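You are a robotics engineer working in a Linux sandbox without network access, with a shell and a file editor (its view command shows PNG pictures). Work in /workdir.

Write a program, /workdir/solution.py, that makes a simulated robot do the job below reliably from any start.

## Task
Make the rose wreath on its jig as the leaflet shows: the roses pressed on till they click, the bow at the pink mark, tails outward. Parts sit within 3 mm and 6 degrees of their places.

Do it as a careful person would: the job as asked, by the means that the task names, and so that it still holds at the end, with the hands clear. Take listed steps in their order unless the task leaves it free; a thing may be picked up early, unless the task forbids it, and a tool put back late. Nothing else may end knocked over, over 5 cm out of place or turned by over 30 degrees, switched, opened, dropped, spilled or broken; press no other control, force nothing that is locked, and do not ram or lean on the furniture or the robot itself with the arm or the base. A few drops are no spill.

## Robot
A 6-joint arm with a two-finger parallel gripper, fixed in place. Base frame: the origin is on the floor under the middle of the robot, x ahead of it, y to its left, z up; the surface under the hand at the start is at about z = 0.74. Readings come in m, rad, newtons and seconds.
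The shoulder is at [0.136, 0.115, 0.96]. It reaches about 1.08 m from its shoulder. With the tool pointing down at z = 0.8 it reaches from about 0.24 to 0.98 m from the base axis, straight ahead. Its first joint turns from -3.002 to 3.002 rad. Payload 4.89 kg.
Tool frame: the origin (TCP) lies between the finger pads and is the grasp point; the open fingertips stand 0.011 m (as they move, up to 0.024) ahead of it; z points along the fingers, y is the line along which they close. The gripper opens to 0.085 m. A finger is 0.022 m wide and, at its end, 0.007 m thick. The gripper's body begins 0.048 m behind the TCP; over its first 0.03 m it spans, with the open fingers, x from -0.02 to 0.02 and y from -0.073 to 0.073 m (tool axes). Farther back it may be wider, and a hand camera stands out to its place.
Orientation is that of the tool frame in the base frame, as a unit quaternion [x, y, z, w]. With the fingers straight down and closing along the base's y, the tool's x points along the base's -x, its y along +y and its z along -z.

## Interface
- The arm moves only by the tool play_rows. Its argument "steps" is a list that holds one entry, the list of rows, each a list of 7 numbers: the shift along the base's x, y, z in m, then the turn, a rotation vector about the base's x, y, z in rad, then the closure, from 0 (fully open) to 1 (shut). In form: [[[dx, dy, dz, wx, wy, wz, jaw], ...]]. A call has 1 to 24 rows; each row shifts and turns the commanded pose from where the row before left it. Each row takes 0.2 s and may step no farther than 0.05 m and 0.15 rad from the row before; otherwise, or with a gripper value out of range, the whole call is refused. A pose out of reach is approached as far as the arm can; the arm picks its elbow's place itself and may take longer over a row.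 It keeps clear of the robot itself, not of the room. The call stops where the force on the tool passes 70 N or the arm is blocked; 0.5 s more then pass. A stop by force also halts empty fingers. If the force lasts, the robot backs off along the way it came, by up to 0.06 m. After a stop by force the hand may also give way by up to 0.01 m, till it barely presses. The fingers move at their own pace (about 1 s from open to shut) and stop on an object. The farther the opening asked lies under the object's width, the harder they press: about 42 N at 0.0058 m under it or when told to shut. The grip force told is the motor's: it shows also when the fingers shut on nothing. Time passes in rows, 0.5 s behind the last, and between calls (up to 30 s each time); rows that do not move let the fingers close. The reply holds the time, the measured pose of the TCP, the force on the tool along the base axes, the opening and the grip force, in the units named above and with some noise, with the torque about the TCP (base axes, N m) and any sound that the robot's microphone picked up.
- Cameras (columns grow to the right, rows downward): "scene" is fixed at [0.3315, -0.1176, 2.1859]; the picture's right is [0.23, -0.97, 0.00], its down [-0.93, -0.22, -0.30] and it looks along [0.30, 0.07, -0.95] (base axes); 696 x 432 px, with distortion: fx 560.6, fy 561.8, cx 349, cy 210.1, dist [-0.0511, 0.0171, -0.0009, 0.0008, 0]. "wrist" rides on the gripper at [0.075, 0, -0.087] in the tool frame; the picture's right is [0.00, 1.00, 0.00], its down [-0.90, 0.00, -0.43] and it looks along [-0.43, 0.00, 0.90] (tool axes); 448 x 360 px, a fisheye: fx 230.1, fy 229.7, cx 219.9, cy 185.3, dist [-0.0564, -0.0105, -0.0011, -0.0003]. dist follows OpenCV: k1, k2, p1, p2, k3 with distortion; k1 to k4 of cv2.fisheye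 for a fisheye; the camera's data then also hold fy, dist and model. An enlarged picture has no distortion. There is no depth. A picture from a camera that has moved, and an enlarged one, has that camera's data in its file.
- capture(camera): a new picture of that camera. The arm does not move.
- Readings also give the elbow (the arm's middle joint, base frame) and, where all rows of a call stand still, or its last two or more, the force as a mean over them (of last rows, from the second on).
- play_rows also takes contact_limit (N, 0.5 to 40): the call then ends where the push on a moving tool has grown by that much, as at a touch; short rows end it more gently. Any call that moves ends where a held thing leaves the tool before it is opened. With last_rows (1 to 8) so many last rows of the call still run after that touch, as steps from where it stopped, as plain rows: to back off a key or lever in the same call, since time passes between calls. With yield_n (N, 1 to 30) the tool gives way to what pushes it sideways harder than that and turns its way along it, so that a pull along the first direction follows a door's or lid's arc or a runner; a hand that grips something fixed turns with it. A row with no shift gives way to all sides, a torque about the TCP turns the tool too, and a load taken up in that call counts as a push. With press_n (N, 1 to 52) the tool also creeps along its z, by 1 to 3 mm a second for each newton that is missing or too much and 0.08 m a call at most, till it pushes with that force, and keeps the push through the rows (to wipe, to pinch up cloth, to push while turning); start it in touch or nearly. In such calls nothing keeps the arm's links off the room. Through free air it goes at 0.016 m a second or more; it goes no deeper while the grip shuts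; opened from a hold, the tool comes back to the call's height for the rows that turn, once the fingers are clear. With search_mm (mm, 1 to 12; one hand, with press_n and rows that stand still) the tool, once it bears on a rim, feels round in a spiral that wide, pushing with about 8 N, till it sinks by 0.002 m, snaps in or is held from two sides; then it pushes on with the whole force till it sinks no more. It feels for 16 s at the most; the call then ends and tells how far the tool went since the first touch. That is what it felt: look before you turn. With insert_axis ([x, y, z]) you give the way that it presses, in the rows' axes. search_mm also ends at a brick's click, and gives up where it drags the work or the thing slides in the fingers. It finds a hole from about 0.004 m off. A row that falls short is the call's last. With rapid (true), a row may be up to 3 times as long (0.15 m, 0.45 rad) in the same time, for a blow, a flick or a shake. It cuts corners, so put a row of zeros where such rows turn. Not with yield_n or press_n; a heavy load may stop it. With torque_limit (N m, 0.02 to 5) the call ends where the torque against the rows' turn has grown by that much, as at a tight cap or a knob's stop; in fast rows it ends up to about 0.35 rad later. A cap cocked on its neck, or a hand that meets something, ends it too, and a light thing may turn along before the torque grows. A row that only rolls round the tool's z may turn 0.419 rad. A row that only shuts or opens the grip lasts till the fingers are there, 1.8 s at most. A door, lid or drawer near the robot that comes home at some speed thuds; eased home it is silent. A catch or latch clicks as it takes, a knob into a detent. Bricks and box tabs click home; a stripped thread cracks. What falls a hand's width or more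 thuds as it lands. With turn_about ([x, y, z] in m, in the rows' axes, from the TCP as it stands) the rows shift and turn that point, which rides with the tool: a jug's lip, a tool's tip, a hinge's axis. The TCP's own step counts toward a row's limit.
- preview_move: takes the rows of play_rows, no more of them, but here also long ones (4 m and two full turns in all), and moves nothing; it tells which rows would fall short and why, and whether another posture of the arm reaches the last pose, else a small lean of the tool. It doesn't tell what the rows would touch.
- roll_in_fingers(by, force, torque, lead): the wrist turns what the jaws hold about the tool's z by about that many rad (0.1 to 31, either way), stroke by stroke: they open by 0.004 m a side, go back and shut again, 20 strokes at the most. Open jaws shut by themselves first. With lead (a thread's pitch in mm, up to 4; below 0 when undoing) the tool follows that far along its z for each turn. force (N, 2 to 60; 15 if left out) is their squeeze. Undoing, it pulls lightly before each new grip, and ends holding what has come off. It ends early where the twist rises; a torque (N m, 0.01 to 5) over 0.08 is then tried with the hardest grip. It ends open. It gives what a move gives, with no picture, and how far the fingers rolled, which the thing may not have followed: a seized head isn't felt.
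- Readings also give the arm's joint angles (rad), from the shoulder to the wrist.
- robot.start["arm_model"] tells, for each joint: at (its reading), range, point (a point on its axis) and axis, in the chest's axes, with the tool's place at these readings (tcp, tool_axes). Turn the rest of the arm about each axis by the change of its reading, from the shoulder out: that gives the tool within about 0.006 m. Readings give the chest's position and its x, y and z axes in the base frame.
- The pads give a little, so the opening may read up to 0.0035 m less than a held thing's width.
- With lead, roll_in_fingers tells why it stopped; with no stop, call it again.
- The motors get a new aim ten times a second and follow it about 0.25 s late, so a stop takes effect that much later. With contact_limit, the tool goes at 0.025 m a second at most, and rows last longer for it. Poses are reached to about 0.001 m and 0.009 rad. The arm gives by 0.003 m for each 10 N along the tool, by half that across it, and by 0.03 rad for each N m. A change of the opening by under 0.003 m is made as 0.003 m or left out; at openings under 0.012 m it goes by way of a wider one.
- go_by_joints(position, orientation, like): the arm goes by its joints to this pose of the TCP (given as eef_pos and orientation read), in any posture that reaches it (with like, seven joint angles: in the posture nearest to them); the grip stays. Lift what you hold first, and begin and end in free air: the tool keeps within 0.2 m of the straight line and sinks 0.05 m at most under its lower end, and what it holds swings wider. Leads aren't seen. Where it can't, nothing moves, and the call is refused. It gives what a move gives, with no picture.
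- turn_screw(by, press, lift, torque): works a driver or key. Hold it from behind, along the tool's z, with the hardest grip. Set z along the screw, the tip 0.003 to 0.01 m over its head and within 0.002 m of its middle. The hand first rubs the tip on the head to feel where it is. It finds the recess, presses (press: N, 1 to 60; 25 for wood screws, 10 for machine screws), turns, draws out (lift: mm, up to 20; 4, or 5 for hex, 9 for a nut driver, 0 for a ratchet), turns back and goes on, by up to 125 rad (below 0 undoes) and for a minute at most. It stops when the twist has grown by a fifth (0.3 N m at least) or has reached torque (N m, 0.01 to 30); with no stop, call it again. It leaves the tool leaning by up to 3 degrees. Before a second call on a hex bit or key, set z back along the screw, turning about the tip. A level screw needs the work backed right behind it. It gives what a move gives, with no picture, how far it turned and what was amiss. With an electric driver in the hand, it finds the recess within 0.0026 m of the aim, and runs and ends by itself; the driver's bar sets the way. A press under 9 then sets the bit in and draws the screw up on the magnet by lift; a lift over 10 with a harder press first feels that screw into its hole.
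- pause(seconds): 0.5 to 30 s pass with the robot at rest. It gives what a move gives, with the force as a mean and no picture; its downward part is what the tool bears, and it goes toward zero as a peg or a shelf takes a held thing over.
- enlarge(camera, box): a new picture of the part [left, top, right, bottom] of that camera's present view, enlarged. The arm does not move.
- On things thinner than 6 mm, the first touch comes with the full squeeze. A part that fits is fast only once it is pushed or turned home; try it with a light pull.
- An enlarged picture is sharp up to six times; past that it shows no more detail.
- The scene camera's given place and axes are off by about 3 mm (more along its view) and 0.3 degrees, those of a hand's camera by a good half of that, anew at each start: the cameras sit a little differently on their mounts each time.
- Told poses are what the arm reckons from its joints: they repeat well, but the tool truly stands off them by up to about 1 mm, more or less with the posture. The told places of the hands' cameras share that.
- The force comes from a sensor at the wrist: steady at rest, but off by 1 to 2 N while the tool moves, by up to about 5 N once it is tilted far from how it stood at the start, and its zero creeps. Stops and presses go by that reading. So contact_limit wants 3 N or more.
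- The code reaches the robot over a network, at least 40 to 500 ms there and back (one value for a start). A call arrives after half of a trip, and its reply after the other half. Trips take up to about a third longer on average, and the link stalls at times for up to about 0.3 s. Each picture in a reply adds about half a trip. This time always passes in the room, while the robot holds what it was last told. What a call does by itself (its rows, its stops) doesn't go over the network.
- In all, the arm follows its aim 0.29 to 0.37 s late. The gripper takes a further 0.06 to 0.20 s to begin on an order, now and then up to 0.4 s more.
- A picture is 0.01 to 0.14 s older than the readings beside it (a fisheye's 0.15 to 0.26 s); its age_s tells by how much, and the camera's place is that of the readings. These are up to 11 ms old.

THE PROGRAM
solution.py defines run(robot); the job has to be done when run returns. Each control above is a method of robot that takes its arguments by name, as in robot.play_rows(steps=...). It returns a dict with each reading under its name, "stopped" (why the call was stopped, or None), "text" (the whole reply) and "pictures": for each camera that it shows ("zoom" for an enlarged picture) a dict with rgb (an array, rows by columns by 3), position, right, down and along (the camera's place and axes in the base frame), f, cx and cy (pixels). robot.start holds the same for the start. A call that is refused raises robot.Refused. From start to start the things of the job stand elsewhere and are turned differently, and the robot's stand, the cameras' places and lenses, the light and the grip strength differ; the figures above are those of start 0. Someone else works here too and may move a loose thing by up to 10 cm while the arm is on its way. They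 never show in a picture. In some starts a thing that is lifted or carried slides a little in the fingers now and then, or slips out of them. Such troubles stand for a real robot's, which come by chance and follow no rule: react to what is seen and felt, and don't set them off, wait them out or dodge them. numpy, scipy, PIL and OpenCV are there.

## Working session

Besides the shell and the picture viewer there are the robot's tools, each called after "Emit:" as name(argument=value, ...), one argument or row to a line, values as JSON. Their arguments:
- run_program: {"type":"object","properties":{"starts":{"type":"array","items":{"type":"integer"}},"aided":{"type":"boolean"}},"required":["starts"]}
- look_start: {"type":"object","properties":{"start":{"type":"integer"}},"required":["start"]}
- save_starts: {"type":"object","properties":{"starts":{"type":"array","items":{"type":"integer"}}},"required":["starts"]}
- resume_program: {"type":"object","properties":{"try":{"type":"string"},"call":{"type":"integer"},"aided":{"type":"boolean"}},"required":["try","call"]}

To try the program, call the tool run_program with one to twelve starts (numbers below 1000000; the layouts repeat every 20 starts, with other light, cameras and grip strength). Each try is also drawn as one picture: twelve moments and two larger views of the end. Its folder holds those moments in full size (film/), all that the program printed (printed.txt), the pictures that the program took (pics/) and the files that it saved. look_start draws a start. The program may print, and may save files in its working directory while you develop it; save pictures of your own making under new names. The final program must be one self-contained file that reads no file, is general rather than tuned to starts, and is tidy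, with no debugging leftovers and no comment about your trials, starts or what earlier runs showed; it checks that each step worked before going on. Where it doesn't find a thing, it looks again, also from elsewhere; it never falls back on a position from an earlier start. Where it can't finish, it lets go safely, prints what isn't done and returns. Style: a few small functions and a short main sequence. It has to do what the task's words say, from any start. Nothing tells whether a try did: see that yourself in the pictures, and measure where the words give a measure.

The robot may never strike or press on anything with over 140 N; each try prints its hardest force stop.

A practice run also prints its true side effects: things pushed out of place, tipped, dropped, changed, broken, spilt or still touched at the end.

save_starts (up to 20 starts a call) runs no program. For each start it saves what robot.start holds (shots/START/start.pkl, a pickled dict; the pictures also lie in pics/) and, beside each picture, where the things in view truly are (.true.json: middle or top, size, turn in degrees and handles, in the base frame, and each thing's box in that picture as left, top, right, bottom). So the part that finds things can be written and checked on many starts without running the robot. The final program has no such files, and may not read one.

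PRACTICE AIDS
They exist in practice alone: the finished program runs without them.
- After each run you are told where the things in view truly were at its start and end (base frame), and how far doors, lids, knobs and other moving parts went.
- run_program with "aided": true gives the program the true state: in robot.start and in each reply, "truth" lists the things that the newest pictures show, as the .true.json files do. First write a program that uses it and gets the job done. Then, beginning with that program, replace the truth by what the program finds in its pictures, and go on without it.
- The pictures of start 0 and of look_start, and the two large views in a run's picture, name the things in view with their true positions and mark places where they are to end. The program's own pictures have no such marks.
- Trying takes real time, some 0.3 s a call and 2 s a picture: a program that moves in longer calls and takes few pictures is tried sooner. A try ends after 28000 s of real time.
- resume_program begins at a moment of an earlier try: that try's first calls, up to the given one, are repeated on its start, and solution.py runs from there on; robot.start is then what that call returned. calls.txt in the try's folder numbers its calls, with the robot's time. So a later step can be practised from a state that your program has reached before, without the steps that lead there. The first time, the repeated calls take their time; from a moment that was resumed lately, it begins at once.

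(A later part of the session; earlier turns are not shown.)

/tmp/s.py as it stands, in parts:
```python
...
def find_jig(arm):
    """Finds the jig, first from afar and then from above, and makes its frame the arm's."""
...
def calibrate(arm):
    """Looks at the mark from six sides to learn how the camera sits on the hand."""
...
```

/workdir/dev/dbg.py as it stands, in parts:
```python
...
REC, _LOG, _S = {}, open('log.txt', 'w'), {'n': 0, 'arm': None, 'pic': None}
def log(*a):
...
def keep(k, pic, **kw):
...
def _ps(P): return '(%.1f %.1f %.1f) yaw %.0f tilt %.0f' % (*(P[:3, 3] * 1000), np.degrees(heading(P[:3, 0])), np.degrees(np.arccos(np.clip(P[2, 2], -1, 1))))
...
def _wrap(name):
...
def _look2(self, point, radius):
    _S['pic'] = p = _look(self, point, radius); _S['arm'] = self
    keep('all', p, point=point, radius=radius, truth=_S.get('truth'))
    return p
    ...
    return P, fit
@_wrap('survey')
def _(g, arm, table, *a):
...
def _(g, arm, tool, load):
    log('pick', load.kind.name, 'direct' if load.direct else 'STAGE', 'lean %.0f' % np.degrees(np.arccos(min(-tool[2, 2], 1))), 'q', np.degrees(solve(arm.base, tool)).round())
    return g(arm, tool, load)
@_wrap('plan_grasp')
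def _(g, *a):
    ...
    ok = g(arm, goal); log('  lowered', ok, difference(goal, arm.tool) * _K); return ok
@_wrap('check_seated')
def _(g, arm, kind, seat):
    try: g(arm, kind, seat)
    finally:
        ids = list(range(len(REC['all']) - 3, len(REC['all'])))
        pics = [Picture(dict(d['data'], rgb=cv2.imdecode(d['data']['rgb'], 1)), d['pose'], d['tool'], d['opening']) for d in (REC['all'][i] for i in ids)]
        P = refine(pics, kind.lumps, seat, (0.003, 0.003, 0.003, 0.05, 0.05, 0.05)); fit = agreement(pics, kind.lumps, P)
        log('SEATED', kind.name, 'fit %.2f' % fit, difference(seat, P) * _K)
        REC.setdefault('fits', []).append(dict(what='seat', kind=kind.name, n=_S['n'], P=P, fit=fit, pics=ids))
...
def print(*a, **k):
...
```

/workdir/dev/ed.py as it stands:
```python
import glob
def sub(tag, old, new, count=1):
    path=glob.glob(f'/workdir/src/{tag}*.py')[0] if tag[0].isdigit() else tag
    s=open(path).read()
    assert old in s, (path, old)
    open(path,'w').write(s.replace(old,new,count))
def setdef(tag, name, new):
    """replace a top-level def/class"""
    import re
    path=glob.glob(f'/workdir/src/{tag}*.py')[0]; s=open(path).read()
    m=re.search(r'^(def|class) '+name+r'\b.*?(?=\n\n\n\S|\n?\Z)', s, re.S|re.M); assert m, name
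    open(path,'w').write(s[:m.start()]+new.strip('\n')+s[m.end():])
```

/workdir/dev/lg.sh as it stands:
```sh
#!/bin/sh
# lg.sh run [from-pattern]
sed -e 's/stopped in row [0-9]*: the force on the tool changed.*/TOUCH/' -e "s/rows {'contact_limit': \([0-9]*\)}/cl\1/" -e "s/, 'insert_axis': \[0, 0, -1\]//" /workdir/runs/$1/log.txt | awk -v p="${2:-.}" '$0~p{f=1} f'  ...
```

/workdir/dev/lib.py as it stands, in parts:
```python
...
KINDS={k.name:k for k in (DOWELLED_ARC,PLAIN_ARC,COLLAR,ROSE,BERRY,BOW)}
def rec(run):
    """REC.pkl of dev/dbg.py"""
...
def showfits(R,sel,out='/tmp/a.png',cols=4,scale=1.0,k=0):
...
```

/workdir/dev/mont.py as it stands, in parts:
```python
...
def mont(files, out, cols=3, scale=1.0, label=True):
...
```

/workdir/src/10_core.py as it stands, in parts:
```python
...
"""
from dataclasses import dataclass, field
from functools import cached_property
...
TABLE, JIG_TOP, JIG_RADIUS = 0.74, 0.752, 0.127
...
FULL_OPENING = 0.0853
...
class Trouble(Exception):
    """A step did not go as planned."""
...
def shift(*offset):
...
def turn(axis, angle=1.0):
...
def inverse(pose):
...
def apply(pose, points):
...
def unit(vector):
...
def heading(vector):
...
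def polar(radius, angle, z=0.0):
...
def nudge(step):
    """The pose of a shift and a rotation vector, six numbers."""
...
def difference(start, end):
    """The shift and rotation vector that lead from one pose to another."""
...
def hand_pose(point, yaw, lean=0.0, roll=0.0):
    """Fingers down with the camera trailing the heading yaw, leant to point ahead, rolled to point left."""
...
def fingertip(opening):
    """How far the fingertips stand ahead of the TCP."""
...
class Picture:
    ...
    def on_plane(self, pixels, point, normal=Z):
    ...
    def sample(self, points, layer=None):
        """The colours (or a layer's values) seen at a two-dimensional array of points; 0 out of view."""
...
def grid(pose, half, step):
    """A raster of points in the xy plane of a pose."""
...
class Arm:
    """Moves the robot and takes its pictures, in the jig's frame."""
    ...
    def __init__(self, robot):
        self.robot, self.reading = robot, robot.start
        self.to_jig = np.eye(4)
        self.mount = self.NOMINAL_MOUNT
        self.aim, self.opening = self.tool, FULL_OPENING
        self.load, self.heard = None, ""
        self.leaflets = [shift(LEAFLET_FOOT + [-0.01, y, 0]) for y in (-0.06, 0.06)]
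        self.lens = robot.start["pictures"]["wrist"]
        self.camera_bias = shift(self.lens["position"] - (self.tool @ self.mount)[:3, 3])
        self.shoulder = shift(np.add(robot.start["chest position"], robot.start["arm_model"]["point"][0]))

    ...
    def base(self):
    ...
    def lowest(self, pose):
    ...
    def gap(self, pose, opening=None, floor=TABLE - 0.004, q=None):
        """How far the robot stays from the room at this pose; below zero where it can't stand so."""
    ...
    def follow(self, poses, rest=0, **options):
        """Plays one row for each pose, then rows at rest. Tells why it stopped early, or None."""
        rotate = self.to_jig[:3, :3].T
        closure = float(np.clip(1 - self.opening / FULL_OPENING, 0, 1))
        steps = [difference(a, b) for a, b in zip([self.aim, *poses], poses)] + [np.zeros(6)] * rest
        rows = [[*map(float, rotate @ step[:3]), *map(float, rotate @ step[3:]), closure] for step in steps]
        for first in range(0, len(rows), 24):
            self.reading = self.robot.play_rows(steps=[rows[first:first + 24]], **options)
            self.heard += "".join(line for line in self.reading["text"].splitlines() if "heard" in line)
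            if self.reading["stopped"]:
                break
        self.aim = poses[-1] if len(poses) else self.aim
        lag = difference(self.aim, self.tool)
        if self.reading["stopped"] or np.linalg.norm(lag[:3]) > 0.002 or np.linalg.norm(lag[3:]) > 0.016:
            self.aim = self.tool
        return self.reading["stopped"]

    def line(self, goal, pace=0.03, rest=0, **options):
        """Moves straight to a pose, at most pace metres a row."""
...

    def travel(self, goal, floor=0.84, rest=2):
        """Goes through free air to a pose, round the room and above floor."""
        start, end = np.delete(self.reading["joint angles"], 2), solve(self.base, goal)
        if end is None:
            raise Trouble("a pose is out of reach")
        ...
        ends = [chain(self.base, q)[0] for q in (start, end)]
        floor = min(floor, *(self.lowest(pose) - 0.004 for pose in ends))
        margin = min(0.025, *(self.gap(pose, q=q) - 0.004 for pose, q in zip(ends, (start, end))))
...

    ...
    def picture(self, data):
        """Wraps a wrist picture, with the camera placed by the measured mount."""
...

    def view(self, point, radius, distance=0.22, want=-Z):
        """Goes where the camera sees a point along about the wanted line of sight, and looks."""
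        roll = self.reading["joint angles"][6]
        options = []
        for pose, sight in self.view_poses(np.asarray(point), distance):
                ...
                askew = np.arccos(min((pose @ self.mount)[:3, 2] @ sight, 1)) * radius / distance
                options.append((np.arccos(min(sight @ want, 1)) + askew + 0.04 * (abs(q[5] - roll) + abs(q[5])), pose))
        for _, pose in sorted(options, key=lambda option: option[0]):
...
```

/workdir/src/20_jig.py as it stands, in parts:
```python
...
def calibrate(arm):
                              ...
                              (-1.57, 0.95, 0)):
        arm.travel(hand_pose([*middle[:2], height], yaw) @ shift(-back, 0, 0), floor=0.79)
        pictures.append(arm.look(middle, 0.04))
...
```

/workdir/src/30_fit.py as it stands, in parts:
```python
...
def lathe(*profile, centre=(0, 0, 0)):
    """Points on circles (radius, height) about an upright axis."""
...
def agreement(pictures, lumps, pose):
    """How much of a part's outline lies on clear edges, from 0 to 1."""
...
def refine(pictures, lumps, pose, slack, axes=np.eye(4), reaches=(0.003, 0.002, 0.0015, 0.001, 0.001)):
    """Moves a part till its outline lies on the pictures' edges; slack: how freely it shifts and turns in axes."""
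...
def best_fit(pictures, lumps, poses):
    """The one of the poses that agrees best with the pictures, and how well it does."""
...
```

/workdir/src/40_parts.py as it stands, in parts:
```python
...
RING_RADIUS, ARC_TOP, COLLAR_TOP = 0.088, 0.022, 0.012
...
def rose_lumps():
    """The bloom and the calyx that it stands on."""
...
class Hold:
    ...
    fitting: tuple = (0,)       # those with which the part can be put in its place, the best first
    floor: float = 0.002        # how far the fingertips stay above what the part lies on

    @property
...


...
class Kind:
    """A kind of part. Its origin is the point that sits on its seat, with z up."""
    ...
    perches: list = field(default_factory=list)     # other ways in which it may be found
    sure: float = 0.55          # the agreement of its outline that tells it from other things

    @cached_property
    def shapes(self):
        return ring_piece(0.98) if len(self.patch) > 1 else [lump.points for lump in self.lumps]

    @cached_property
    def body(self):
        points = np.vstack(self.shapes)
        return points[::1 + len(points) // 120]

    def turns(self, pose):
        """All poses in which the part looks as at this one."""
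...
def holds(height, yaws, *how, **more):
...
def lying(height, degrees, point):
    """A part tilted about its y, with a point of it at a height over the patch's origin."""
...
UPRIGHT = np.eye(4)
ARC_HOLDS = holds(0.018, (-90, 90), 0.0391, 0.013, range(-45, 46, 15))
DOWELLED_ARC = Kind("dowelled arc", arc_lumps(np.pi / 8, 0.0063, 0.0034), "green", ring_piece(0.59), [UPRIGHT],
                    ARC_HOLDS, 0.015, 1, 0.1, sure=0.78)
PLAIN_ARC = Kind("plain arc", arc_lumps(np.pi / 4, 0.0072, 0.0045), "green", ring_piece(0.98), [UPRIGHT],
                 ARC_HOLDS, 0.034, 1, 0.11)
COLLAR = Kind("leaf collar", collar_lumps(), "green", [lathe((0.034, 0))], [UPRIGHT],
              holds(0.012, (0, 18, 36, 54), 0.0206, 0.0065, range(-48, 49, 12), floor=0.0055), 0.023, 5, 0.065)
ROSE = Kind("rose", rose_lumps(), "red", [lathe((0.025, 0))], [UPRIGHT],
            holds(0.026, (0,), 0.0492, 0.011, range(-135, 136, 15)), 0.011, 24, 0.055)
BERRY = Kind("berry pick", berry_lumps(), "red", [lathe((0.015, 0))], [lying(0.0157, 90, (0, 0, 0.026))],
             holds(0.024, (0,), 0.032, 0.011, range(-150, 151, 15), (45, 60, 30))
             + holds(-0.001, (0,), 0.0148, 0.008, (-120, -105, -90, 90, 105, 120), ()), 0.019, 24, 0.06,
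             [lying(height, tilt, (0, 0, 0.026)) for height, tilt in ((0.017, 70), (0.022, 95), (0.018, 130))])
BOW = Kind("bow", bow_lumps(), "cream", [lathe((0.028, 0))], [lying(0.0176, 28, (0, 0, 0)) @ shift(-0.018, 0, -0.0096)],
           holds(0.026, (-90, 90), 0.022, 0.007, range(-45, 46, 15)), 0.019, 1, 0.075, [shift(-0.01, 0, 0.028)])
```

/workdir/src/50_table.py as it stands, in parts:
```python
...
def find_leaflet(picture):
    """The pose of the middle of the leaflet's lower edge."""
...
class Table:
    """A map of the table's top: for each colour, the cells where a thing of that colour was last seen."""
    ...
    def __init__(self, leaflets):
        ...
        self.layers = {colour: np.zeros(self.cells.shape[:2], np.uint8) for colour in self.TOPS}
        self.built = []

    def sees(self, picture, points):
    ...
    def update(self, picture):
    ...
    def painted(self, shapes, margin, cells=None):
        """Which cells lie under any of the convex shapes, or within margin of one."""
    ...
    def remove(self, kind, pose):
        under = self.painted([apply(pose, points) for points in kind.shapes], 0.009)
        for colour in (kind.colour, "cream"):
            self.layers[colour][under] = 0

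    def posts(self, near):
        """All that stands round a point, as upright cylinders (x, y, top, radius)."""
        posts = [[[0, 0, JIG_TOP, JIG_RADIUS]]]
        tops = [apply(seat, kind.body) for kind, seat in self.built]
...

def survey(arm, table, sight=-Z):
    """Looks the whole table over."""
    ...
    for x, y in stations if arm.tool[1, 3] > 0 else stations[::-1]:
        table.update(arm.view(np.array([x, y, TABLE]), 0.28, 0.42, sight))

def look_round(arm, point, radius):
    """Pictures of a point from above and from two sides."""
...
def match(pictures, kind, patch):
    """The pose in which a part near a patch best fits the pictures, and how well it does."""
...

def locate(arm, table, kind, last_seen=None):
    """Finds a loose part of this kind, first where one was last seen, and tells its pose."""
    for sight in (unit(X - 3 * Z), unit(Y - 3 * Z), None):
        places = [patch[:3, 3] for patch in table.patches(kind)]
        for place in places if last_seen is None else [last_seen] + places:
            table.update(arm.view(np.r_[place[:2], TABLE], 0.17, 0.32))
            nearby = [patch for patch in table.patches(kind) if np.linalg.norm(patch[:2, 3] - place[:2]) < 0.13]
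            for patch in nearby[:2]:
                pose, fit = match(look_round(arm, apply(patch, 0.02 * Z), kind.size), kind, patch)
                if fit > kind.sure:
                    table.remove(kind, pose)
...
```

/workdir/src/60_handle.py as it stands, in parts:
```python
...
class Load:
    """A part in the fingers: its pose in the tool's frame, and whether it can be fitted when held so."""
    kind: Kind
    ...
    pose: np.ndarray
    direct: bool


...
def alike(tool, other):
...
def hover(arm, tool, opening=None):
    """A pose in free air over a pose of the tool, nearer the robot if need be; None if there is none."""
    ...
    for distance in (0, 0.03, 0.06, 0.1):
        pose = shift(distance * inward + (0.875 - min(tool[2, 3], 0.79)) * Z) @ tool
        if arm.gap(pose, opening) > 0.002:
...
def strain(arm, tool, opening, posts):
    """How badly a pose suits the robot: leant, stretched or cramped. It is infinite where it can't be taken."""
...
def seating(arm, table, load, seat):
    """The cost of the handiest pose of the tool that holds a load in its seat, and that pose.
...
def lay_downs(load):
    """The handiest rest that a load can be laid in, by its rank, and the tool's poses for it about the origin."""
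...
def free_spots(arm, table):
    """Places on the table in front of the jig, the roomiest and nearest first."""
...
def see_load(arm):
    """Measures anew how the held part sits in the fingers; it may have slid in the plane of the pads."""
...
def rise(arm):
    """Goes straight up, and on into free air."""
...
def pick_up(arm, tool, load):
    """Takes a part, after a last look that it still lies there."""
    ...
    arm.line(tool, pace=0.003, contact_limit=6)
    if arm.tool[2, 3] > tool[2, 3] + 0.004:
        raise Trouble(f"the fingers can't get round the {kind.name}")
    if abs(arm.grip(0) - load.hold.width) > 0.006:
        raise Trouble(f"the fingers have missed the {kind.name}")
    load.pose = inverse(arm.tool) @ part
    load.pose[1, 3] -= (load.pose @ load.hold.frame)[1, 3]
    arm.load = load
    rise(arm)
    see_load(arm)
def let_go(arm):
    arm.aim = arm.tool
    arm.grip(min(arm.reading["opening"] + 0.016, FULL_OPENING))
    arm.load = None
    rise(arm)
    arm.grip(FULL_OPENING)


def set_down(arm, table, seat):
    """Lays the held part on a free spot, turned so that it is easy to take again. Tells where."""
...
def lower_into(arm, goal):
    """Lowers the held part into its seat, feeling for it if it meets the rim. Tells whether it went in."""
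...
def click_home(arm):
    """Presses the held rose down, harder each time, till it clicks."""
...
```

```bash
cd /workdir && W=330 dev/lg.sh 010_start5 "t 793" | grep -v "plan cost" | cut -c6- | head -12; echo; W=200 dev/lg.sh 010_start6 | grep -B3 -A3 "left the tool\|missed" | cut -c6-; echo; for s in 2 3 6 10 14; do echo "== $s"; dev/lg.sh 010_start$s | grep "load o" | tr -d '[]' | awk '{n=NF; if ($(n-5)^2+$(n-3)^2>2.5 || $(n-1)^2>9) print}'; dev/lg.sh 010_start$s | grep "search_mm\|False" ; done; cat > /tmp/t.py <<'EOF'
exec(open('/workdir/dev/lib.py').read())
R=rec('010_start5')
ims=showfits(R,lambda f:f['what']=='load',None)
mont([ims[-7],ims[-4],ims[-1]],'/tmp/a.png',3)
EOF
python /tmp/t.py
```

```text
t 793    cl6 z 813.9 F [0.3 0.6 0.8] o 20.3 TOUCH
t 797    rows {'press_n': 12, 'search_mm': 4} z 813.8 F [-1.   0.5  0.4] o 20.3 the tool went since the first touch: [0.0017, 0.0019, 0.0001] | stopped in row 4: it sank and bears again, or is held from two sides; the commanded pose is now the measured one
t 804   lowered False [ 1.9  2.   8.4 -0.6  0.2 -1.1]
t 804    rows {} z 848.2 F [ 0.3  0.3 -0.8] o 0.0 stopped in row 6: the held thing left the tool; the commanded pose is now the measured one
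t 809 PRINT Trying again: the leaf collar has slipped out.
t 841 survey
t 864 survey
t 870 PRINT Stopped: no leaf collar is in sight. Not fitted: leaf collar, leaf collar, rose, rose, rose, rose, berry pick, berry pick, bow.
t 870 cpu 43

t 349 plan cost 1.26
t 349 pick leaf collar STAGE lean 12 q [ 16.  68.  41. 121.  90.   0.]
t 358    cl6 z 772.1 F [ 0.1 -0.6  0.9] o 38.0 
t 363 PRINT Trying again: the fingers have missed the leaf collar.
t 385 match leaf collar (94.6 205.6 741.1) yaw 40 tilt 1 fit 0.97
t 385 plan cost 0.11
t 385 pick leaf collar direct lean 1 q [  8.  69.  36. 104.  90. -68.]

t 515    cl6 z 770.4 F [-0.2 -0.6  0.6] o 38.8 
t 524   load o 20.4 fit 0.99 -> 1.00 [-0.5 -0.   0.5 -0.1 -0.  -0.3]
t 524      true in hand [-4.1  1.7 24.2] yaw -8.0 tilt 0 tool yaw 64
t 524    rows {} z 889.4 F [-0.1 -0.8  0.5] o 0.0 heard: thud | stopped in row 7: the held thing left the tool; the commanded pose is now the measured one
t 527 PRINT Trying again: the arm was stopped on its way.
t 551 match leaf collar (110.3 -256.4 740.6) yaw 16 tilt 1 fit 0.96
t 551 plan cost 0.14
t 551 pick leaf collar direct lean 1 q [-22.  69.  36. 104.  90. -20.]
t 556    cl6 z 772.5 F [ 0.2 -0.4  0.4] o 38.4 
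t 563    rows {} z 875.0 F [-0.3 -0.3  0.2] o 0.0 heard: thud | stopped in row 6: the held thing left the tool; the commanded pose is now the measured one
t 565 PRINT Trying again: the leaf collar has slipped out.
t 590 match leaf collar (110.5 -256.8 740.3) yaw 13 tilt 1 fit 0.96
t 590 plan cost 0.15

== 2
== 3
 782 t1526   load o 22.3 fit 0.49 -> 0.66 -1.6  0.8 -0.2 -0.6 -0.4  1. 
 303 t 576    rows {'press_n': 12, 'search_mm': 4} z 804.7 F [ 0.9 -0.1  0.8] o 20.5 the tool went since the first touch: [0.0003, 0.0003, -0.0001] | 
== 6
== 10
== 14
 305 t 656   load o 20.9 fit 0.54 -> 0.62  1.7  0.9 -6.7  0.4 -5.3 -0.2
 317 t 678   load o 20.9 fit 0.51 -> 0.69 -1.  -0.6 10.2 -0.8  9.1  1.1
 313 t 667    rows {'press_n': 12, 'search_mm': 4} z 805.5 F [-0.7  0.   0.9] o 20.9 the tool went since the first touch: [0.0024, -0.0013, -0.0229] |
 313 t 672   lowered False [ 1.4  0.5  6.5  0.1  0.  -0. ]
```

View /tmp/a.png

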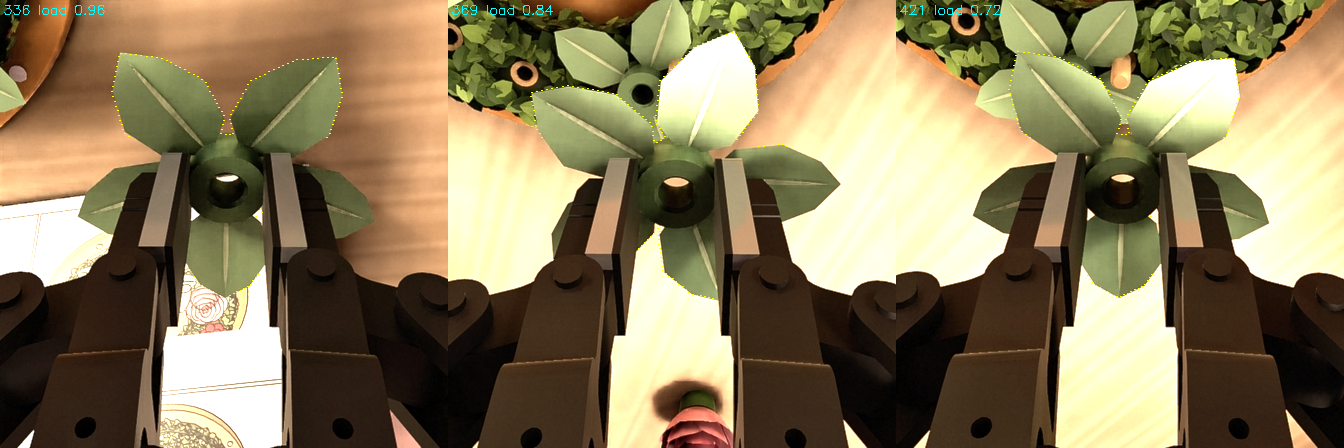

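```bash
cd /workdir
python - <<'EOF'
exec(open('/workdir/dev/ed.py').read())
# ---- core
sub('10','''        self.load, self.heard = None, ""
''','''        self.load, self.heard, self.headroom = None, "", 0.808
''')
sub('10','''    def travel(self, goal, floor=0.84, rest=2):
        """Goes through free air to a pose, round the room and above floor."""''','''    def travel(self, goal, rest=2):
        """Goes through free air to a pose, round the room and above all that stands on the table."""''')
sub('10','floor = min(floor, *(','floor = min(self.headroom, *(')
sub('10','''        roll = self.reading["joint angles"][6]
''','')
sub('10','0.04 * (abs(q[5] - roll) + abs(q[5]))','0.08 * abs(q[5])')
sub('10','''    def view(self, point, radius, distance=0.22, want=-Z):
        """Goes where the camera sees a point along about the wanted line of sight, and looks."""
''','''    def view(self, point, radius, want=-Z):
        """Goes where the camera sees a ball round a point along about the wanted line of sight, and looks."""
        distance = np.clip(1.9 * radius, 0.22, 0.42)
''')
sub('20',''' @ shift(-back, 0, 0), floor=0.79)''',''' @ shift(-back, 0, 0))''')
# ---- fit
open('/workdir/src/30_fit.py','a').write('''

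def novelty(picture, earlier=None):
    """How much each pixel differs, from 0 to 1, from an earlier picture or else from the bare table.

    Growing darker alone doesn't count, as that is what shadows do.
    """
    tones = picture.tones
    if earlier is not None:
        pixels = np.dstack(np.indices(tones.shape[:2])[::-1])
        tones = tones - earlier.sample(picture.on_plane(pixels, 0.775 * Z), earlier.tones)
    change = cv2.GaussianBlur(tones - np.median(tones, (0, 1)), (0, 0), 1.2) / np.float32([0.4, 0.12, 0.2])
    return np.clip(np.maximum(change[..., 0], np.abs(change[..., 1:]).max(-1)) - 0.4, 0, 1)


def fill_masks(pictures, masks, body, region):
    """Poses, in any attitude, at which the points of a body lie inside the pictures' masks; the best comes first."""
    random, middle = np.random.default_rng(0), body.mean(0)

    def inside(points, blur):
        return [picture.sample(points, cv2.GaussianBlur(mask, (0, 0), blur)) for picture, mask in zip(pictures, masks)]

    solid = np.min(inside(region, 2), 0).ravel() ** 3
    if solid.sum() < 20:
        return []
    places = random.choice(region.reshape(-1, 3), 6000, p=solid / solid.sum())
    attitudes = Rotation.from_quat(random.normal(size=(6000, 4)))
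    for scale, count in zip(np.geomspace(1, 0.1, 24), np.geomspace(600, 40, 24).astype(int)):
        points = (0.92 * (body - middle)) @ attitudes.as_matrix().transpose(0, 2, 1) + places[:, None]
        scores = np.mean(inside(points, 1 + 4 * scale), (0, 2)).reshape(-1, 10)
        best = (10 * np.arange(len(scores)) + scores.argmax(1))[np.argsort(-scores.max(1))][:count].repeat(10)
        jolts = random.normal(size=(len(best), 6)) * scale * (np.arange(len(best)) % 10 > 0)[:, None]
        places, attitudes = places[best] + 0.008 * jolts[:, :3], Rotation.from_rotvec(0.3 * jolts[:, 3:]) * attitudes[best]
    return [nudge(step) @ shift(-middle) for step in np.c_[places, attitudes.as_rotvec()][::10]]
''')
# ---- parts
sub('40','''    sure: float = 0.55          # the agreement of its outline that tells it from other things

    @cached_property
    def shapes(self):
        return ring_piece(0.98) if len(self.patch) > 1 else [lump.points for lump in self.lumps]

    @cached_property
    def body(self):
        points = np.vstack(self.shapes)
        return points[::1 + len(points) // 120]
''','''    sure: float = 0.55          # the agreement of its outline that tells it from other things
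    shapes: list = None         # convex shapes that make up its body, where its lumps don't

    def __post_init__(self):
        self.shapes = self.shapes or [lump.points for lump in self.lumps]
        self.body = np.vstack([points[::max(len(points) // 40 * 2 - 1, 1) if len(points) < 80 else 7] for points in self.shapes])
''')
sub('40','''        self.body = np.vstack([points[::max(len(points) // 40 * 2 - 1, 1) if len(points) < 80 else 7] for points in self.shapes])''','''        self.body = np.vstack([points[::(1 if len(points) < 40 else 7)] for points in self.shapes])''')
setdef('40','ring_piece','''
def ring_piece(length, height=ARC_TOP):
    """Convex shapes that make up the ring to both sides of an arc's origin."""
    ends = np.linspace(-length, length, 7)
    return [np.array([polar(RING_RADIUS + side, angle, z) - RING_RADIUS * X
                      for side in (-0.02, 0.02) for angle in span for z in (0, height)]) for span in zip(ends, ends[1:])]
''')
sub('40','''ARC_HOLDS, 0.015, 1, 0.1, sure=0.78)''','''ARC_HOLDS, 0.015, 1, 0.1, sure=0.78, shapes=ring_piece(0.59) + ring_piece(0.98, 0.011) + DOWELS)''')
sub('40','''ARC_HOLDS, 0.034, 1, 0.11)''','''ARC_HOLDS, 0.034, 1, 0.11, shapes=ring_piece(0.98))''')
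sub('40','''ARC_HOLDS = ''','''DOWELS = [lathe((0.004, 0.045), centre=polar(RING_RADIUS, angle) - RING_RADIUS * X) for angle in (-np.pi / 4, np.pi / 4)]
ARC_HOLDS = ''')
sub('40','0.0206, 0.0065, range(-48, 49, 12), floor=0.0055)','0.0206, 0.009, range(-48, 49, 12), floor=0.003)')
sub('40','''    floor: float = 0.002        # how far the fingertips stay above what the part lies on''','''    floor: float = None         # the height in the part's frame above which the fingertips must stay''')
sub('40','''ROSE = Kind("rose", rose_lumps(), "red", [lathe((0.025, 0))], [UPRIGHT],
            holds(0.026, (0,), 0.0492, 0.011, range(-135, 136, 15)), 0.011, 24, 0.055)''','''ROSE = Kind("rose", rose_lumps(), "red", [lathe((0.025, 0))], [UPRIGHT, lying(0.0214, 65, (0, 0, 0.026))],
            holds(0.026, (0,), 0.0492, 0.011, range(-135, 136, 15)), 0.011, 24, 0.055,
            [lying(0.0231, 131, (0, 0, 0.026)), lying(0.016, 180, (0, 0, 0.026))])''')
sub('40','''           holds(0.026, (-90, 90), 0.022, 0.007, range(-45, 46, 15)), 0.019,''','''           holds(0.026, (-90, 90), 0.022, 0.007, range(-45, 46, 15))
           + holds(0.021, (0, 180), 0.072, 0.009, range(-150, 151, 15), ()), 0.019,''')
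# ---- table
sub('50','''        self.built = []
''','''        self.built, self.heights, self.jig_pictures = [], np.zeros(self.cells.shape[:2]), []
''')
sub('50','''    def posts(self, near):''','''    def under(self, kind, pose, margin=0.0):
        return self.painted([apply(pose, points) for points in kind.shapes], margin)

    def build(self, kind, seat):
        """Notes a part as fitted."""
        self.built.append((kind, seat))
        for points in kind.shapes:
            points = apply(seat, points)
            self.heights = np.maximum(self.heights, self.painted([points], 0) * points[:, 2].max())

    def posts(self, near):''')
sub('50','''        under = self.painted([apply(pose, points) for points in kind.shapes], 0.009)
        for colour in (kind.colour, "cream"):
            self.layers[colour][under] = 0
''','''        for colour in (kind.colour, "cream"):
            self.layers[colour][self.under(kind, pose, 0.009)] = 0
''')
s=open('/workdir/src/50_table.py').read()
a=s.index('        posts = [[[0, 0, JIG_TOP, JIG_RADIUS]]]'); b=s.index('def survey')
s=s[:a]+'''        tops = np.max([self.heights] + [self.layers[colour] * (TABLE + top) for colour, top in self.TOPS.items()], 0)
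        posts = np.dstack([self.cells[..., :2], tops, np.full_like(tops, 0.003)])[::3, ::3].reshape(-1, 4)
        posts = posts[(posts[:, 2] > 0) & (np.linalg.norm(posts[:, :2] - near[:2], axis=1) < 0.22)]
        return np.vstack([posts, [0, 0, JIG_TOP, JIG_RADIUS]])


'''+s[b:]
open('/workdir/src/50_table.py','w').write(s)
sub('50','0.28, 0.42, sight)','0.28, sight)')
sub('50','0.17, 0.32))','0.17))')
sub('50','''def locate(''','''def match_tumbled(pictures, kind, centre, half, earlier=(None,) * 3):
    """The best pose, in any attitude and at any height, of a part that lies round a point, and how well it fits."""
    region = np.vstack([grid(shift(*centre[:2], z), half, 0.005) for z in np.arange(TABLE + 0.005, 0.85, 0.005)])
    guesses = fill_masks(pictures, list(map(novelty, pictures, earlier)), kind.body, region)
    slack, reaches = (0.01, 0.01, 0.01, 0.3, 0.3, 0.3), (0.006, 0.005, 0.004, 0.003, 0.002, 0.0015, 0.001)
    poses = [refine(pictures, kind.lumps, pose, slack, reaches=reaches) for pose in guesses]
    return best_fit(pictures, kind.lumps, poses) if poses else (None, 0)


def look_at_jig(arm):
    return look_round(arm, 0.78 * Z, 0.17)


def find_on_jig(arm, table, kind):
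    """The pose of a part that has come to lie on the jig since the last one was fitted, or None."""
    pose, fit = match_tumbled(look_at_jig(arm), kind, 0 * Z, 0.15, table.jig_pictures)
    if fit < 0.35:
        return None
    pictures = look_round(arm, apply(pose, kind.body.mean(0)), kind.size)
    pose = refine(pictures, kind.lumps, pose, (0.005, 0.005, 0.005, 0.2, 0.2, 0.2))
    return pose if agreement(pictures, kind.lumps, pose) > 0.45 else None


def locate(''')
sub('50','''    for sight in (unit(X - 3 * Z), unit(Y - 3 * Z), None):
''','''    if last_seen is not None and np.hypot(*last_seen[:2]) < 0.25:
        pose = find_on_jig(arm, table, kind)
        if pose is not None:
            return pose
    for sight in (unit(X - 3 * Z), unit(Y - 3 * Z), None):
''')
sub('50','''                pose, fit = match(look_round(arm, apply(patch, 0.02 * Z), kind.size), kind, patch)
''','''                pictures = look_round(arm, apply(patch, 0.02 * Z), kind.size)
                pose, fit = match(pictures, kind, patch)
                if fit < 0.7:
                    tumbled = match_tumbled(pictures, kind, patch[:3, 3], 0.03)
                    pose, fit = tumbled if tumbled[1] > fit + 0.1 else (pose, fit)
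''')
# ---- handling
setdef('60','pinch','''
def pinch(kind, part, hold, lean, roll=0.0):
    """The tool's pose for a hold on a part, with the pads shifted so as to clear what lies under the hold."""
    tool = part @ hold.frame @ hand_pose([0, 0, 0], 0, np.radians(lean)) @ turn(X, roll)
    if hold.floor is None:
        over_ground = shift(0, 0, -0.002 - max(TABLE, apply(part, kind.body)[:, 2].min())) @ tool
    else:
        over_ground = shift(0, 0, -hold.floor) @ inverse(part) @ tool
    across, closing, along = np.abs(over_ground[2, :3]) + 1e-6
    room = max(over_ground[2, 3] - closing * (hold.opening / 2 + 0.007), 0.004)
    overlap = min(0.0012 * along ** 2 / across + room * across, 0.011)
    depth = min((room - overlap * across) / along, hold.depth)
    return tool @ shift(np.sign(over_ground[2, 0]) * (0.011 - overlap), 0, depth - fingertip(hold.width))
''')
sub('60','''        pose = shift(distance * inward + (0.875 - min(tool[2, 3], 0.79)) * Z) @ tool''','''        pose = shift(distance * inward + max(arm.headroom + 0.008 - arm.lowest(tool), 0.035) * Z) @ tool''')
setdef('60','plan_grasp','''
def grasps(arm, table, kind, part, failed, roll):
    """For each hold and lean, the handiest way to take a part: its cost, the tool's pose and the load."""
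    posts, poses = table.posts(part[:3, 3]), kind.turns(part)
    for hold in kind.holds:
        for lean in hold.leans:
            tools = [pinch(kind, pose, hold, lean, roll) for pose in poses]
            costs = [strain(arm, tool, hold.opening, posts) + sum(alike(tool, other) for other in failed) for tool in tools]
            cost, tool, pose = min(zip(costs, tools, poses), key=lambda option: option[0])
            if cost < np.inf:
                yield cost + 2 * abs(roll), tool, Load(kind, hold, inverse(tool) @ pose, lean)


def plan_grasp(arm, table, kind, part, seats, failed=()):
    """The best way to take a part, unlike the tool's failed poses: its cost, the tool's pose and the load.

    The load names its seat if it can go straight there; else it has to be laid down and taken anew.
    """
    options = [(np.inf, None, None)]
    seats = sorted(seats, key=lambda seat: np.linalg.norm((seat - part)[:3, 3]))
    for roll in (0, -0.3, 0.3):
        for cost, tool, load in grasps(arm, table, kind, part, failed, roll):
            options.append((cost + 1.2 + lay_downs(load)[0], tool, load))
            if load.lean in load.hold.fitting and not roll:
                cost += seating(arm, table, load, seats[0])[0] + 0.1 * load.hold.fitting.index(load.lean)
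                options.append((cost, tool, replace(load, seat=seats[0])))
        if not roll and min(option[0] for option in options) < 2:
            break
    return min(options, key=lambda option: option[0])
''')
sub('10','from dataclasses import dataclass, field','from dataclasses import dataclass, field, replace')
sub('60','''    """A part in the fingers: its pose in the tool's frame, and whether it can be fitted when held so."""''','''    """A part in the fingers: its pose in the tool's frame, and the seat that it can be fitted in when held so."""''')
sub('60','''    direct: bool
''','''    lean: int
    seat: np.ndarray = None
''')
sub('60','''    if arm.tool[2, 3] > tool[2, 3] + 0.004:
        raise Trouble(f"the fingers can't get round the {kind.name}")
    if abs(arm.grip(0) - load.hold.width) > 0.006:
        raise Trouble(f"the fingers have missed the {kind.name}")
    load.pose = inverse(arm.tool) @ part
    load.pose[1, 3] -= (load.pose @ load.hold.frame)[1, 3]
    arm.load = load
''','''    if arm.tool[2, 3] > tool[2, 3] + 0.005:
        raise Trouble(f"the fingers can't get round the {kind.name}")
    if abs(arm.grip(0) - load.hold.width) > 0.006:
        raise Trouble(f"the fingers have missed the {kind.name}")
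    grip = inverse(arm.tool) @ part @ load.hold.frame
    grip = shift(grip[:3, 3] * (X + Z)) @ turn(Y, np.pi) @ turn(Y, np.radians(load.lean))
    arm.load = replace(load, pose=grip @ inverse(load.hold.frame))
''')
sub('60','''    grip = inverse(arm.tool) @ part @ load.hold.frame
    grip = shift(grip[:3, 3] * (X + Z)) @ turn(Y, np.pi) @ turn(Y, np.radians(load.lean))
    arm.load = replace(load, pose=grip @ inverse(load.hold.frame))
''','''    grip = apply(inverse(arm.tool) @ part, load.hold.frame[:3, 3]) * (X + Z)
    arm.load = replace(load, pose=shift(grip) @ turn(Y, np.pi + np.radians(load.lean)) @ inverse(load.hold.frame))
''')
setdef('60','set_down','''
def set_down(arm, table, seats):
    """Lays the held part on a free spot, turned so that it is easy to take again. Tells where."""
    load, spot = arm.load, free_spots(arm, table)[0]
    posts, relative = table.posts(spot), lay_downs(load)[1]
    relative = shift(0, 0, 0.03) @ turn(Y, np.pi) if relative is None else relative
    tools = [shift(spot) @ turn(Z, k * np.pi / 4) @ relative for k in range(8)]
    tools = [shift(0, 0, max(TABLE - arm.lowest(tool), 0)) @ tool for tool in tools]
    costs = [strain(arm, tool, load.hold.opening, posts) for tool in tools]
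    arm.load = None
    costs = [cost + min(plan_grasp(arm, table, load.kind, tool @ load.pose, seats)[0], 9) for cost, tool in zip(costs, tools)]
    arm.load, tool = load, tools[np.argmin(costs)]
    arm.travel(hover(arm, tool), rest=0)
    arm.line(shift(0, 0, 0.03) @ tool, pace=0.02)
    arm.line(shift(0, 0, -0.015) @ tool, pace=0.003, contact_limit=4)
    let_go(arm)
    return spot
''')
setdef('60','insert','''
def carry_beside(arm, goal):
    """Carries the held part round the front of the jig, till it hangs beside its seat as it is to sit."""
    start, end = heading(arm.tool[:3, 3]), heading(goal[:3, 3])
    end = np.copysign(max(abs(end), np.pi / 2), start if abs(np.sin(end)) < 0.3 else end)
    height = hover(arm, goal)[2, 3]
    if abs(end % (2 * np.pi) - start % (2 * np.pi)) > 2:
        arm.travel(hand_pose(polar(0.25, np.pi, 0.03 + height), heading(-arm.base[:3, 3])), rest=0)
    for radius in (0.2, 0.15, RING_RADIUS):
        beside = shift(polar(radius, end, height) - goal[:3, 3]) @ goal
        if arm.gap(beside) > 0.01:
            return arm.travel(beside)
    raise Trouble("there is no room beside the jig")


def insert(arm, table):
    """Carries the held part over its seat, puts it in and lets go."""
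    load = arm.load
    for attempt in range(3):
        cost, goal = seating(arm, table, load, load.seat)
        if cost == np.inf:
            break
        part = goal @ load.pose
        carry_beside(arm, goal)
        see_load(arm)
        goal = part @ inverse(load.pose)
        arm.travel(hover(arm, goal), rest=0)
        arm.heard = ""
        if lower_into(arm, goal):
            if load.kind is ROSE:
                click_home(arm)
            return let_go(arm)
        rise(arm)
    raise Trouble(f"the {load.kind.name} doesn't go into its place")
''')
setdef('60','check_seated','''
def check_seated(arm, table, kind, seat):
    """Looks from three sides whether a part sits in its place, and notes it as fitted."""
    pictures = look_at_jig(arm)
    pose = refine(pictures, kind.lumps, seat, (0.002, 0.002, 0.002, 0.02, 0.02, 0.05))
    miss = difference(seat, pose)
    if agreement(pictures, kind.lumps, pose) < 0.4 or np.linalg.norm(miss[:3]) > 0.003 or np.linalg.norm(miss[3:]) > 0.1:
        raise Trouble(f"the {kind.name} doesn't sit in its place")
    table.build(kind, seat)
    table.jig_pictures, arm.headroom = pictures, max(arm.headroom, table.heights.max() + 0.01)
''')
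sub('10','''            if self.reading["stopped"]:
                break
''','''            if self.reading["stopped"]:
                break
''')
sub('10','''        return self.reading["stopped"]

    def line''','''        if self.load and "left the tool" in (self.reading["stopped"] or ""):
            name, self.load = self.load.kind.name, None
            raise Trouble(f"the {name} has slipped out")
        return self.reading["stopped"]

    def line''')
sub('60','''    arm.grip(min(arm.reading["opening"] + 0.016, FULL_OPENING))
    arm.load = None
''','''    arm.load = None
    arm.grip(min(arm.reading["opening"] + 0.016, FULL_OPENING))
''')
EOF
cat > src/70_main.py <<'EOF'


# ---------------------------------------------------------------- the job

def on_ring(degrees, height):
    return turn(Z, np.radians(degrees)) @ shift(RING_RADIUS, 0, JIG_TOP + height)


def leaflet_steps():
    """The leaflet's steps in their order: a kind of part and the seats that it fills."""
    dowels = (45, -45, 135, -135)
    return [(DOWELLED_ARC, [on_ring(angle, 0) for angle in (90, -90)]),
            (PLAIN_ARC, [on_ring(angle, 0) for angle in (0, 180)]),
            (COLLAR, [on_ring(angle, ARC_TOP) @ turn(Z, np.radians(-90 - angle)) for angle in dowels]),
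            (ROSE, [on_ring(angle, ARC_TOP + COLLAR_TOP) for angle in dowels]),
            (BERRY, [on_ring(angle, ARC_TOP) for angle in (90, -90)]),
            (BOW, [on_ring(180, ARC_TOP)])]


def free_hand(arm, table, seats):
    """Lays down what the hand still holds and goes into free air. Tells where the part may be now."""
    try:
        if arm.load and arm.grip(0) > 0.01:
            rise(arm)
            return set_down(arm, table, seats)
    except Trouble:
        if arm.load:
            raise
    place = arm.tool[:3, 3]
    let_go(arm)
    return place


def next_to_move(arm, table, kind, last_seen):
    """The kind and pose of a part of the wanted kind, or of a berry pick that lies on it."""
    part = locate(arm, table, kind, last_seen)
    covered = table.under(kind, part) & (table.layers["red"] > 0)
    if covered.sum() > 40:
        place = table.cells[covered].mean(0)
        pose, fit = match_tumbled(look_round(arm, place + 0.025 * Z, BERRY.size), BERRY, place, 0.03)
        if fit > BERRY.sure:
            table.update(arm.view(place, 0.17))
            table.remove(BERRY, pose)
            return BERRY, pose
    return kind, part


def fit_part(arm, table, kind, seats):
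    """Fills one of the seats and takes it off their list."""
    last_seen, failed = None, []
    for attempt in range(10):
        moved, part = next_to_move(arm, table, kind, last_seen)
        try:
            cost, tool, load = plan_grasp(arm, table, moved, part, seats, failed)
            if cost == np.inf:
                raise Trouble(f"the {moved.name} is out of reach")
            failed.append(tool)
            pick_up(arm, tool, load)
            failed.pop()
            if moved is kind and load.seat is not None:
                insert(arm, table)
                check_seated(arm, table, kind, load.seat)
                seats[:] = [seat for seat in seats if seat is not load.seat]
                return
            last_seen = set_down(arm, table, seats)
            if moved is not kind:
                table.update(arm.view(last_seen, 0.17))
                last_seen = part[:3, 3]
        except Trouble as trouble:
            print(f"Trying again: {trouble}.")
            last_seen = free_hand(arm, table, seats)
            if str(trouble).endswith("in its place"):
                last_seen = load.seat[:3, 3]
    raise Trouble(f"the {kind.name} can't be fitted")


def run(robot):
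    arm, steps = Arm(robot), leaflet_steps()
    try:
        find_jig(arm)
        calibrate(arm)
        arm.leaflets = [find_leaflet(arm.view(np.array([0.22, 0, 0.8]), 0.33, unit(5 * X - 8 * Z)))]
        table = Table(arm.leaflets)
        table.jig_pictures = look_at_jig(arm)
        survey(arm, table)
        for kind, seats in steps:
            while seats:
                fit_part(arm, table, kind, seats)
        print("The wreath is made.")
    except (Trouble, robot.Refused) as trouble:
        print(f"Stopped: {trouble}. Not fitted: {', '.join(kind.name for kind, seats in steps for _ in seats)}.")
EOF
python - <<'EOF'
exec(open('/workdir/dev/ed.py').read())
D='/workdir/dev/dbg.py'
sub(D,"'direct' if load.direct else 'STAGE', ","'direct' if load.seat is not None else 'STAGE', 'w%.0f l%d' % (load.hold.width * 1000, load.lean), ")
sub(D,'''def _(g, arm, kind, seat):
    try: g(arm, kind, seat)''','''def _(g, arm, table, kind, seat):
    try: g(arm, table, kind, seat)''')
sub(D,"(0.003, 0.003, 0.003, 0.05, 0.05, 0.05)","(0.002, 0.002, 0.002, 0.02, 0.02, 0.05)")
sub(D,'''@_wrap('survey')''','''def _true(kind, near):
    T = [t for t in _S.get('truth') or [] if t['name'].split()[0] == kind.name.split()[0] and 'block' not in t['name']]
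    T = [dict(t, c=apply(_S['arm'].to_jig, t['centre'])) for t in T]
    return min(T, key=lambda t: np.linalg.norm(t['c'] - near)) if T else None
@_wrap('match_tumbled')
def _(g, pictures, kind, centre, half, *earlier):
    P, fit = g(pictures, kind, centre, half, *earlier); t = _true(kind, centre)
    log('tumbled', 'JIG' if earlier else '', kind.name, P is not None and _ps(P), 'fit %.2f' % fit, t and ('true', t['c'] * 1000, 'tilt', t['tilt']))
    REC.setdefault('fits', []).append(dict(what='jig' if earlier else 'tumbled', kind=kind.name, n=_S['n'], P=P, fit=fit, centre=centre, half=half, true=t, pics=[p.id for p in pictures], earlier=[p.id for p in earlier[0]] if earlier else None))
    return P, fit
@_wrap('survey')''')
sub(D,"    keep('all', p, point","    p.id = len(REC.get('all', []))\n    keep('all', p, point")
EOF
cat > dev/drop.py <<'EOF'


# ======== development harness: lets parts fall on purpose, to practise finding them again
_rng = np.random.default_rng(5)
@_wrap('insert')
def _(g, arm, table):
    key = len(table.built); kind = arm.load.kind
    seed = int(abs(arm.robot.start['joint angles'][0]) * 1000) + key; rng = np.random.default_rng(seed)
    done = _S.setdefault('dropped', {}); done[key] = done.get(key, 0) + 1
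    if done[key] > 1 or kind.name not in DROP_KINDS: return g(arm, table)
    goal = seating(arm, table, arm.load, arm.load.seat)[1]
    carry_beside(arm, goal); above = hover(arm, goal)
    if rng.random() < ON_JIG: end = shift(*rng.normal(size=2) * 0.025, 0) @ above
    else:
        spot = free_spots(arm, table)[0]; end = shift(*(spot - above[:3, 3])[:2], 0) @ above
    d = polar(1, rng.uniform(0, 6.3)) * rng.uniform(0.01, 0.04)
    arm.travel(shift(-3 * d) @ end); arm.load = None
    rot = arm.to_jig[:3, :3].T; rows = [[*map(float, rot @ d), 0, 0, 0, 1.0 if k < 1 else 0.0] for k in range(4)]
    arm.reading = arm.robot.play_rows(steps=[rows]); arm.aim = arm.tool; arm.opening = FULL_OPENING
    log('DROPPED', kind.name, end[:3, 3] * 1000)
    raise Trouble('dropped on purpose')
DROP_KINDS = ['dowelled arc', 'plain arc', 'leaf collar', 'rose', 'berry pick', 'bow']; ON_JIG = 0.6
EOF
cat > dev/t18.py <<'EOF'
exec(open('/workdir/dev/lib.py').read())
import time
class Rb: pass
def world(run):
    R=rec(run); s=int(run.split('start')[1])%20
    rb=Rb(); rb.start=pickle.load(open(f'/workdir/shots/{s}/start.pkl','rb'))
    arm=Arm(rb); arm.to_jig=R['to_jig']; arm.leaflets=R['leaflets']; arm.shoulder=inverse(arm.to_jig)@R['base']
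    T=Table(arm.leaflets)
    for k,v in R['maps'][0].items(): T.layers[k]=np.unpackbits(v)[:T.layers[k].size].reshape(T.layers[k].shape)
    return R,arm,T
if __name__=='__main__':
  for run in sys.argv[1:]:
    R,arm,T=world(run); out=[]; t0=time.time()
    for f in R['fits']:
        if f['what']=='match' and f['fit']>0.6:
            k=KINDS[f['kind']]; T.remove(k,f['P'])
            cost,tool,load=plan_grasp(arm,T,k,f['P'],[s for kk,s in leaflet_steps() if kk is k][0])
            out.append('%s INF'%k.name if load is None else '%s %s%.1f w%.0f l%d'%(k.name[:4],'D' if load.seat is not None else 'S',cost,load.hold.width*1000,load.lean))
    print(run,'%.0fs'%(time.time()-t0),'; '.join(out))
EOF
python dev/t18.py 010_start6 010_start2
```

```text
010_start6 4s dowe D0.3 w39 l0; dowe D0.3 w39 l0; plai D2.0 w39 l0; plai D1.5 w39 l0; leaf S1.3 w21 l12; leaf D0.0 w21 l0; leaf D0.1 w21 l0; leaf D0.1 w21 l0; leaf D0.0 w21 l0; leaf D0.0 w21 l0; leaf D0.1 w21 l0; rose D0.1 w49 l0; rose D0.1 w49 l0; rose D0.1 w49 l0; rose D0.2 w49 l0; berr D0.6 w32 l45; berr S1.9 w15 l120; berr D0.6 w32 l45; bow S1.6 w72 l75; bow S1.6 w72 l75; bow S1.6 w72 l75; bow S1.6 w72 l75; bow S1.6 w72 l75; bow S1.6 w72 l75; bow S1.6 w72 l75; bow S1.6 w72 l75
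010_start2 3s dowe S1.3 w39 l15; dowe S1.2 w39 l0; dowe D1.9 w39 l0; dowe D1.0 w39 l0; dowe D1.9 w39 l0; dowe D2.8 w39 l0; plai D2.0 w39 l0; plai D0.3 w39 l0; leaf S1.3 w21 l24; leaf D0.1 w21 l0; leaf D0.2 w21 l0; leaf D0.0 w21 l0; leaf S1.7 w21 l48; leaf D0.1 w21 l0; rose D0.1 w49 l0; rose D0.1 w49 l0; rose D0.1 w49 l0; rose D0.5 w49 l0; berr D0.9 w32 l60; berr S1.2 w15 l-90; berr D0.9 w32 l60; bow S1.4 w22 l30; bow D0.9 w22 l0
```

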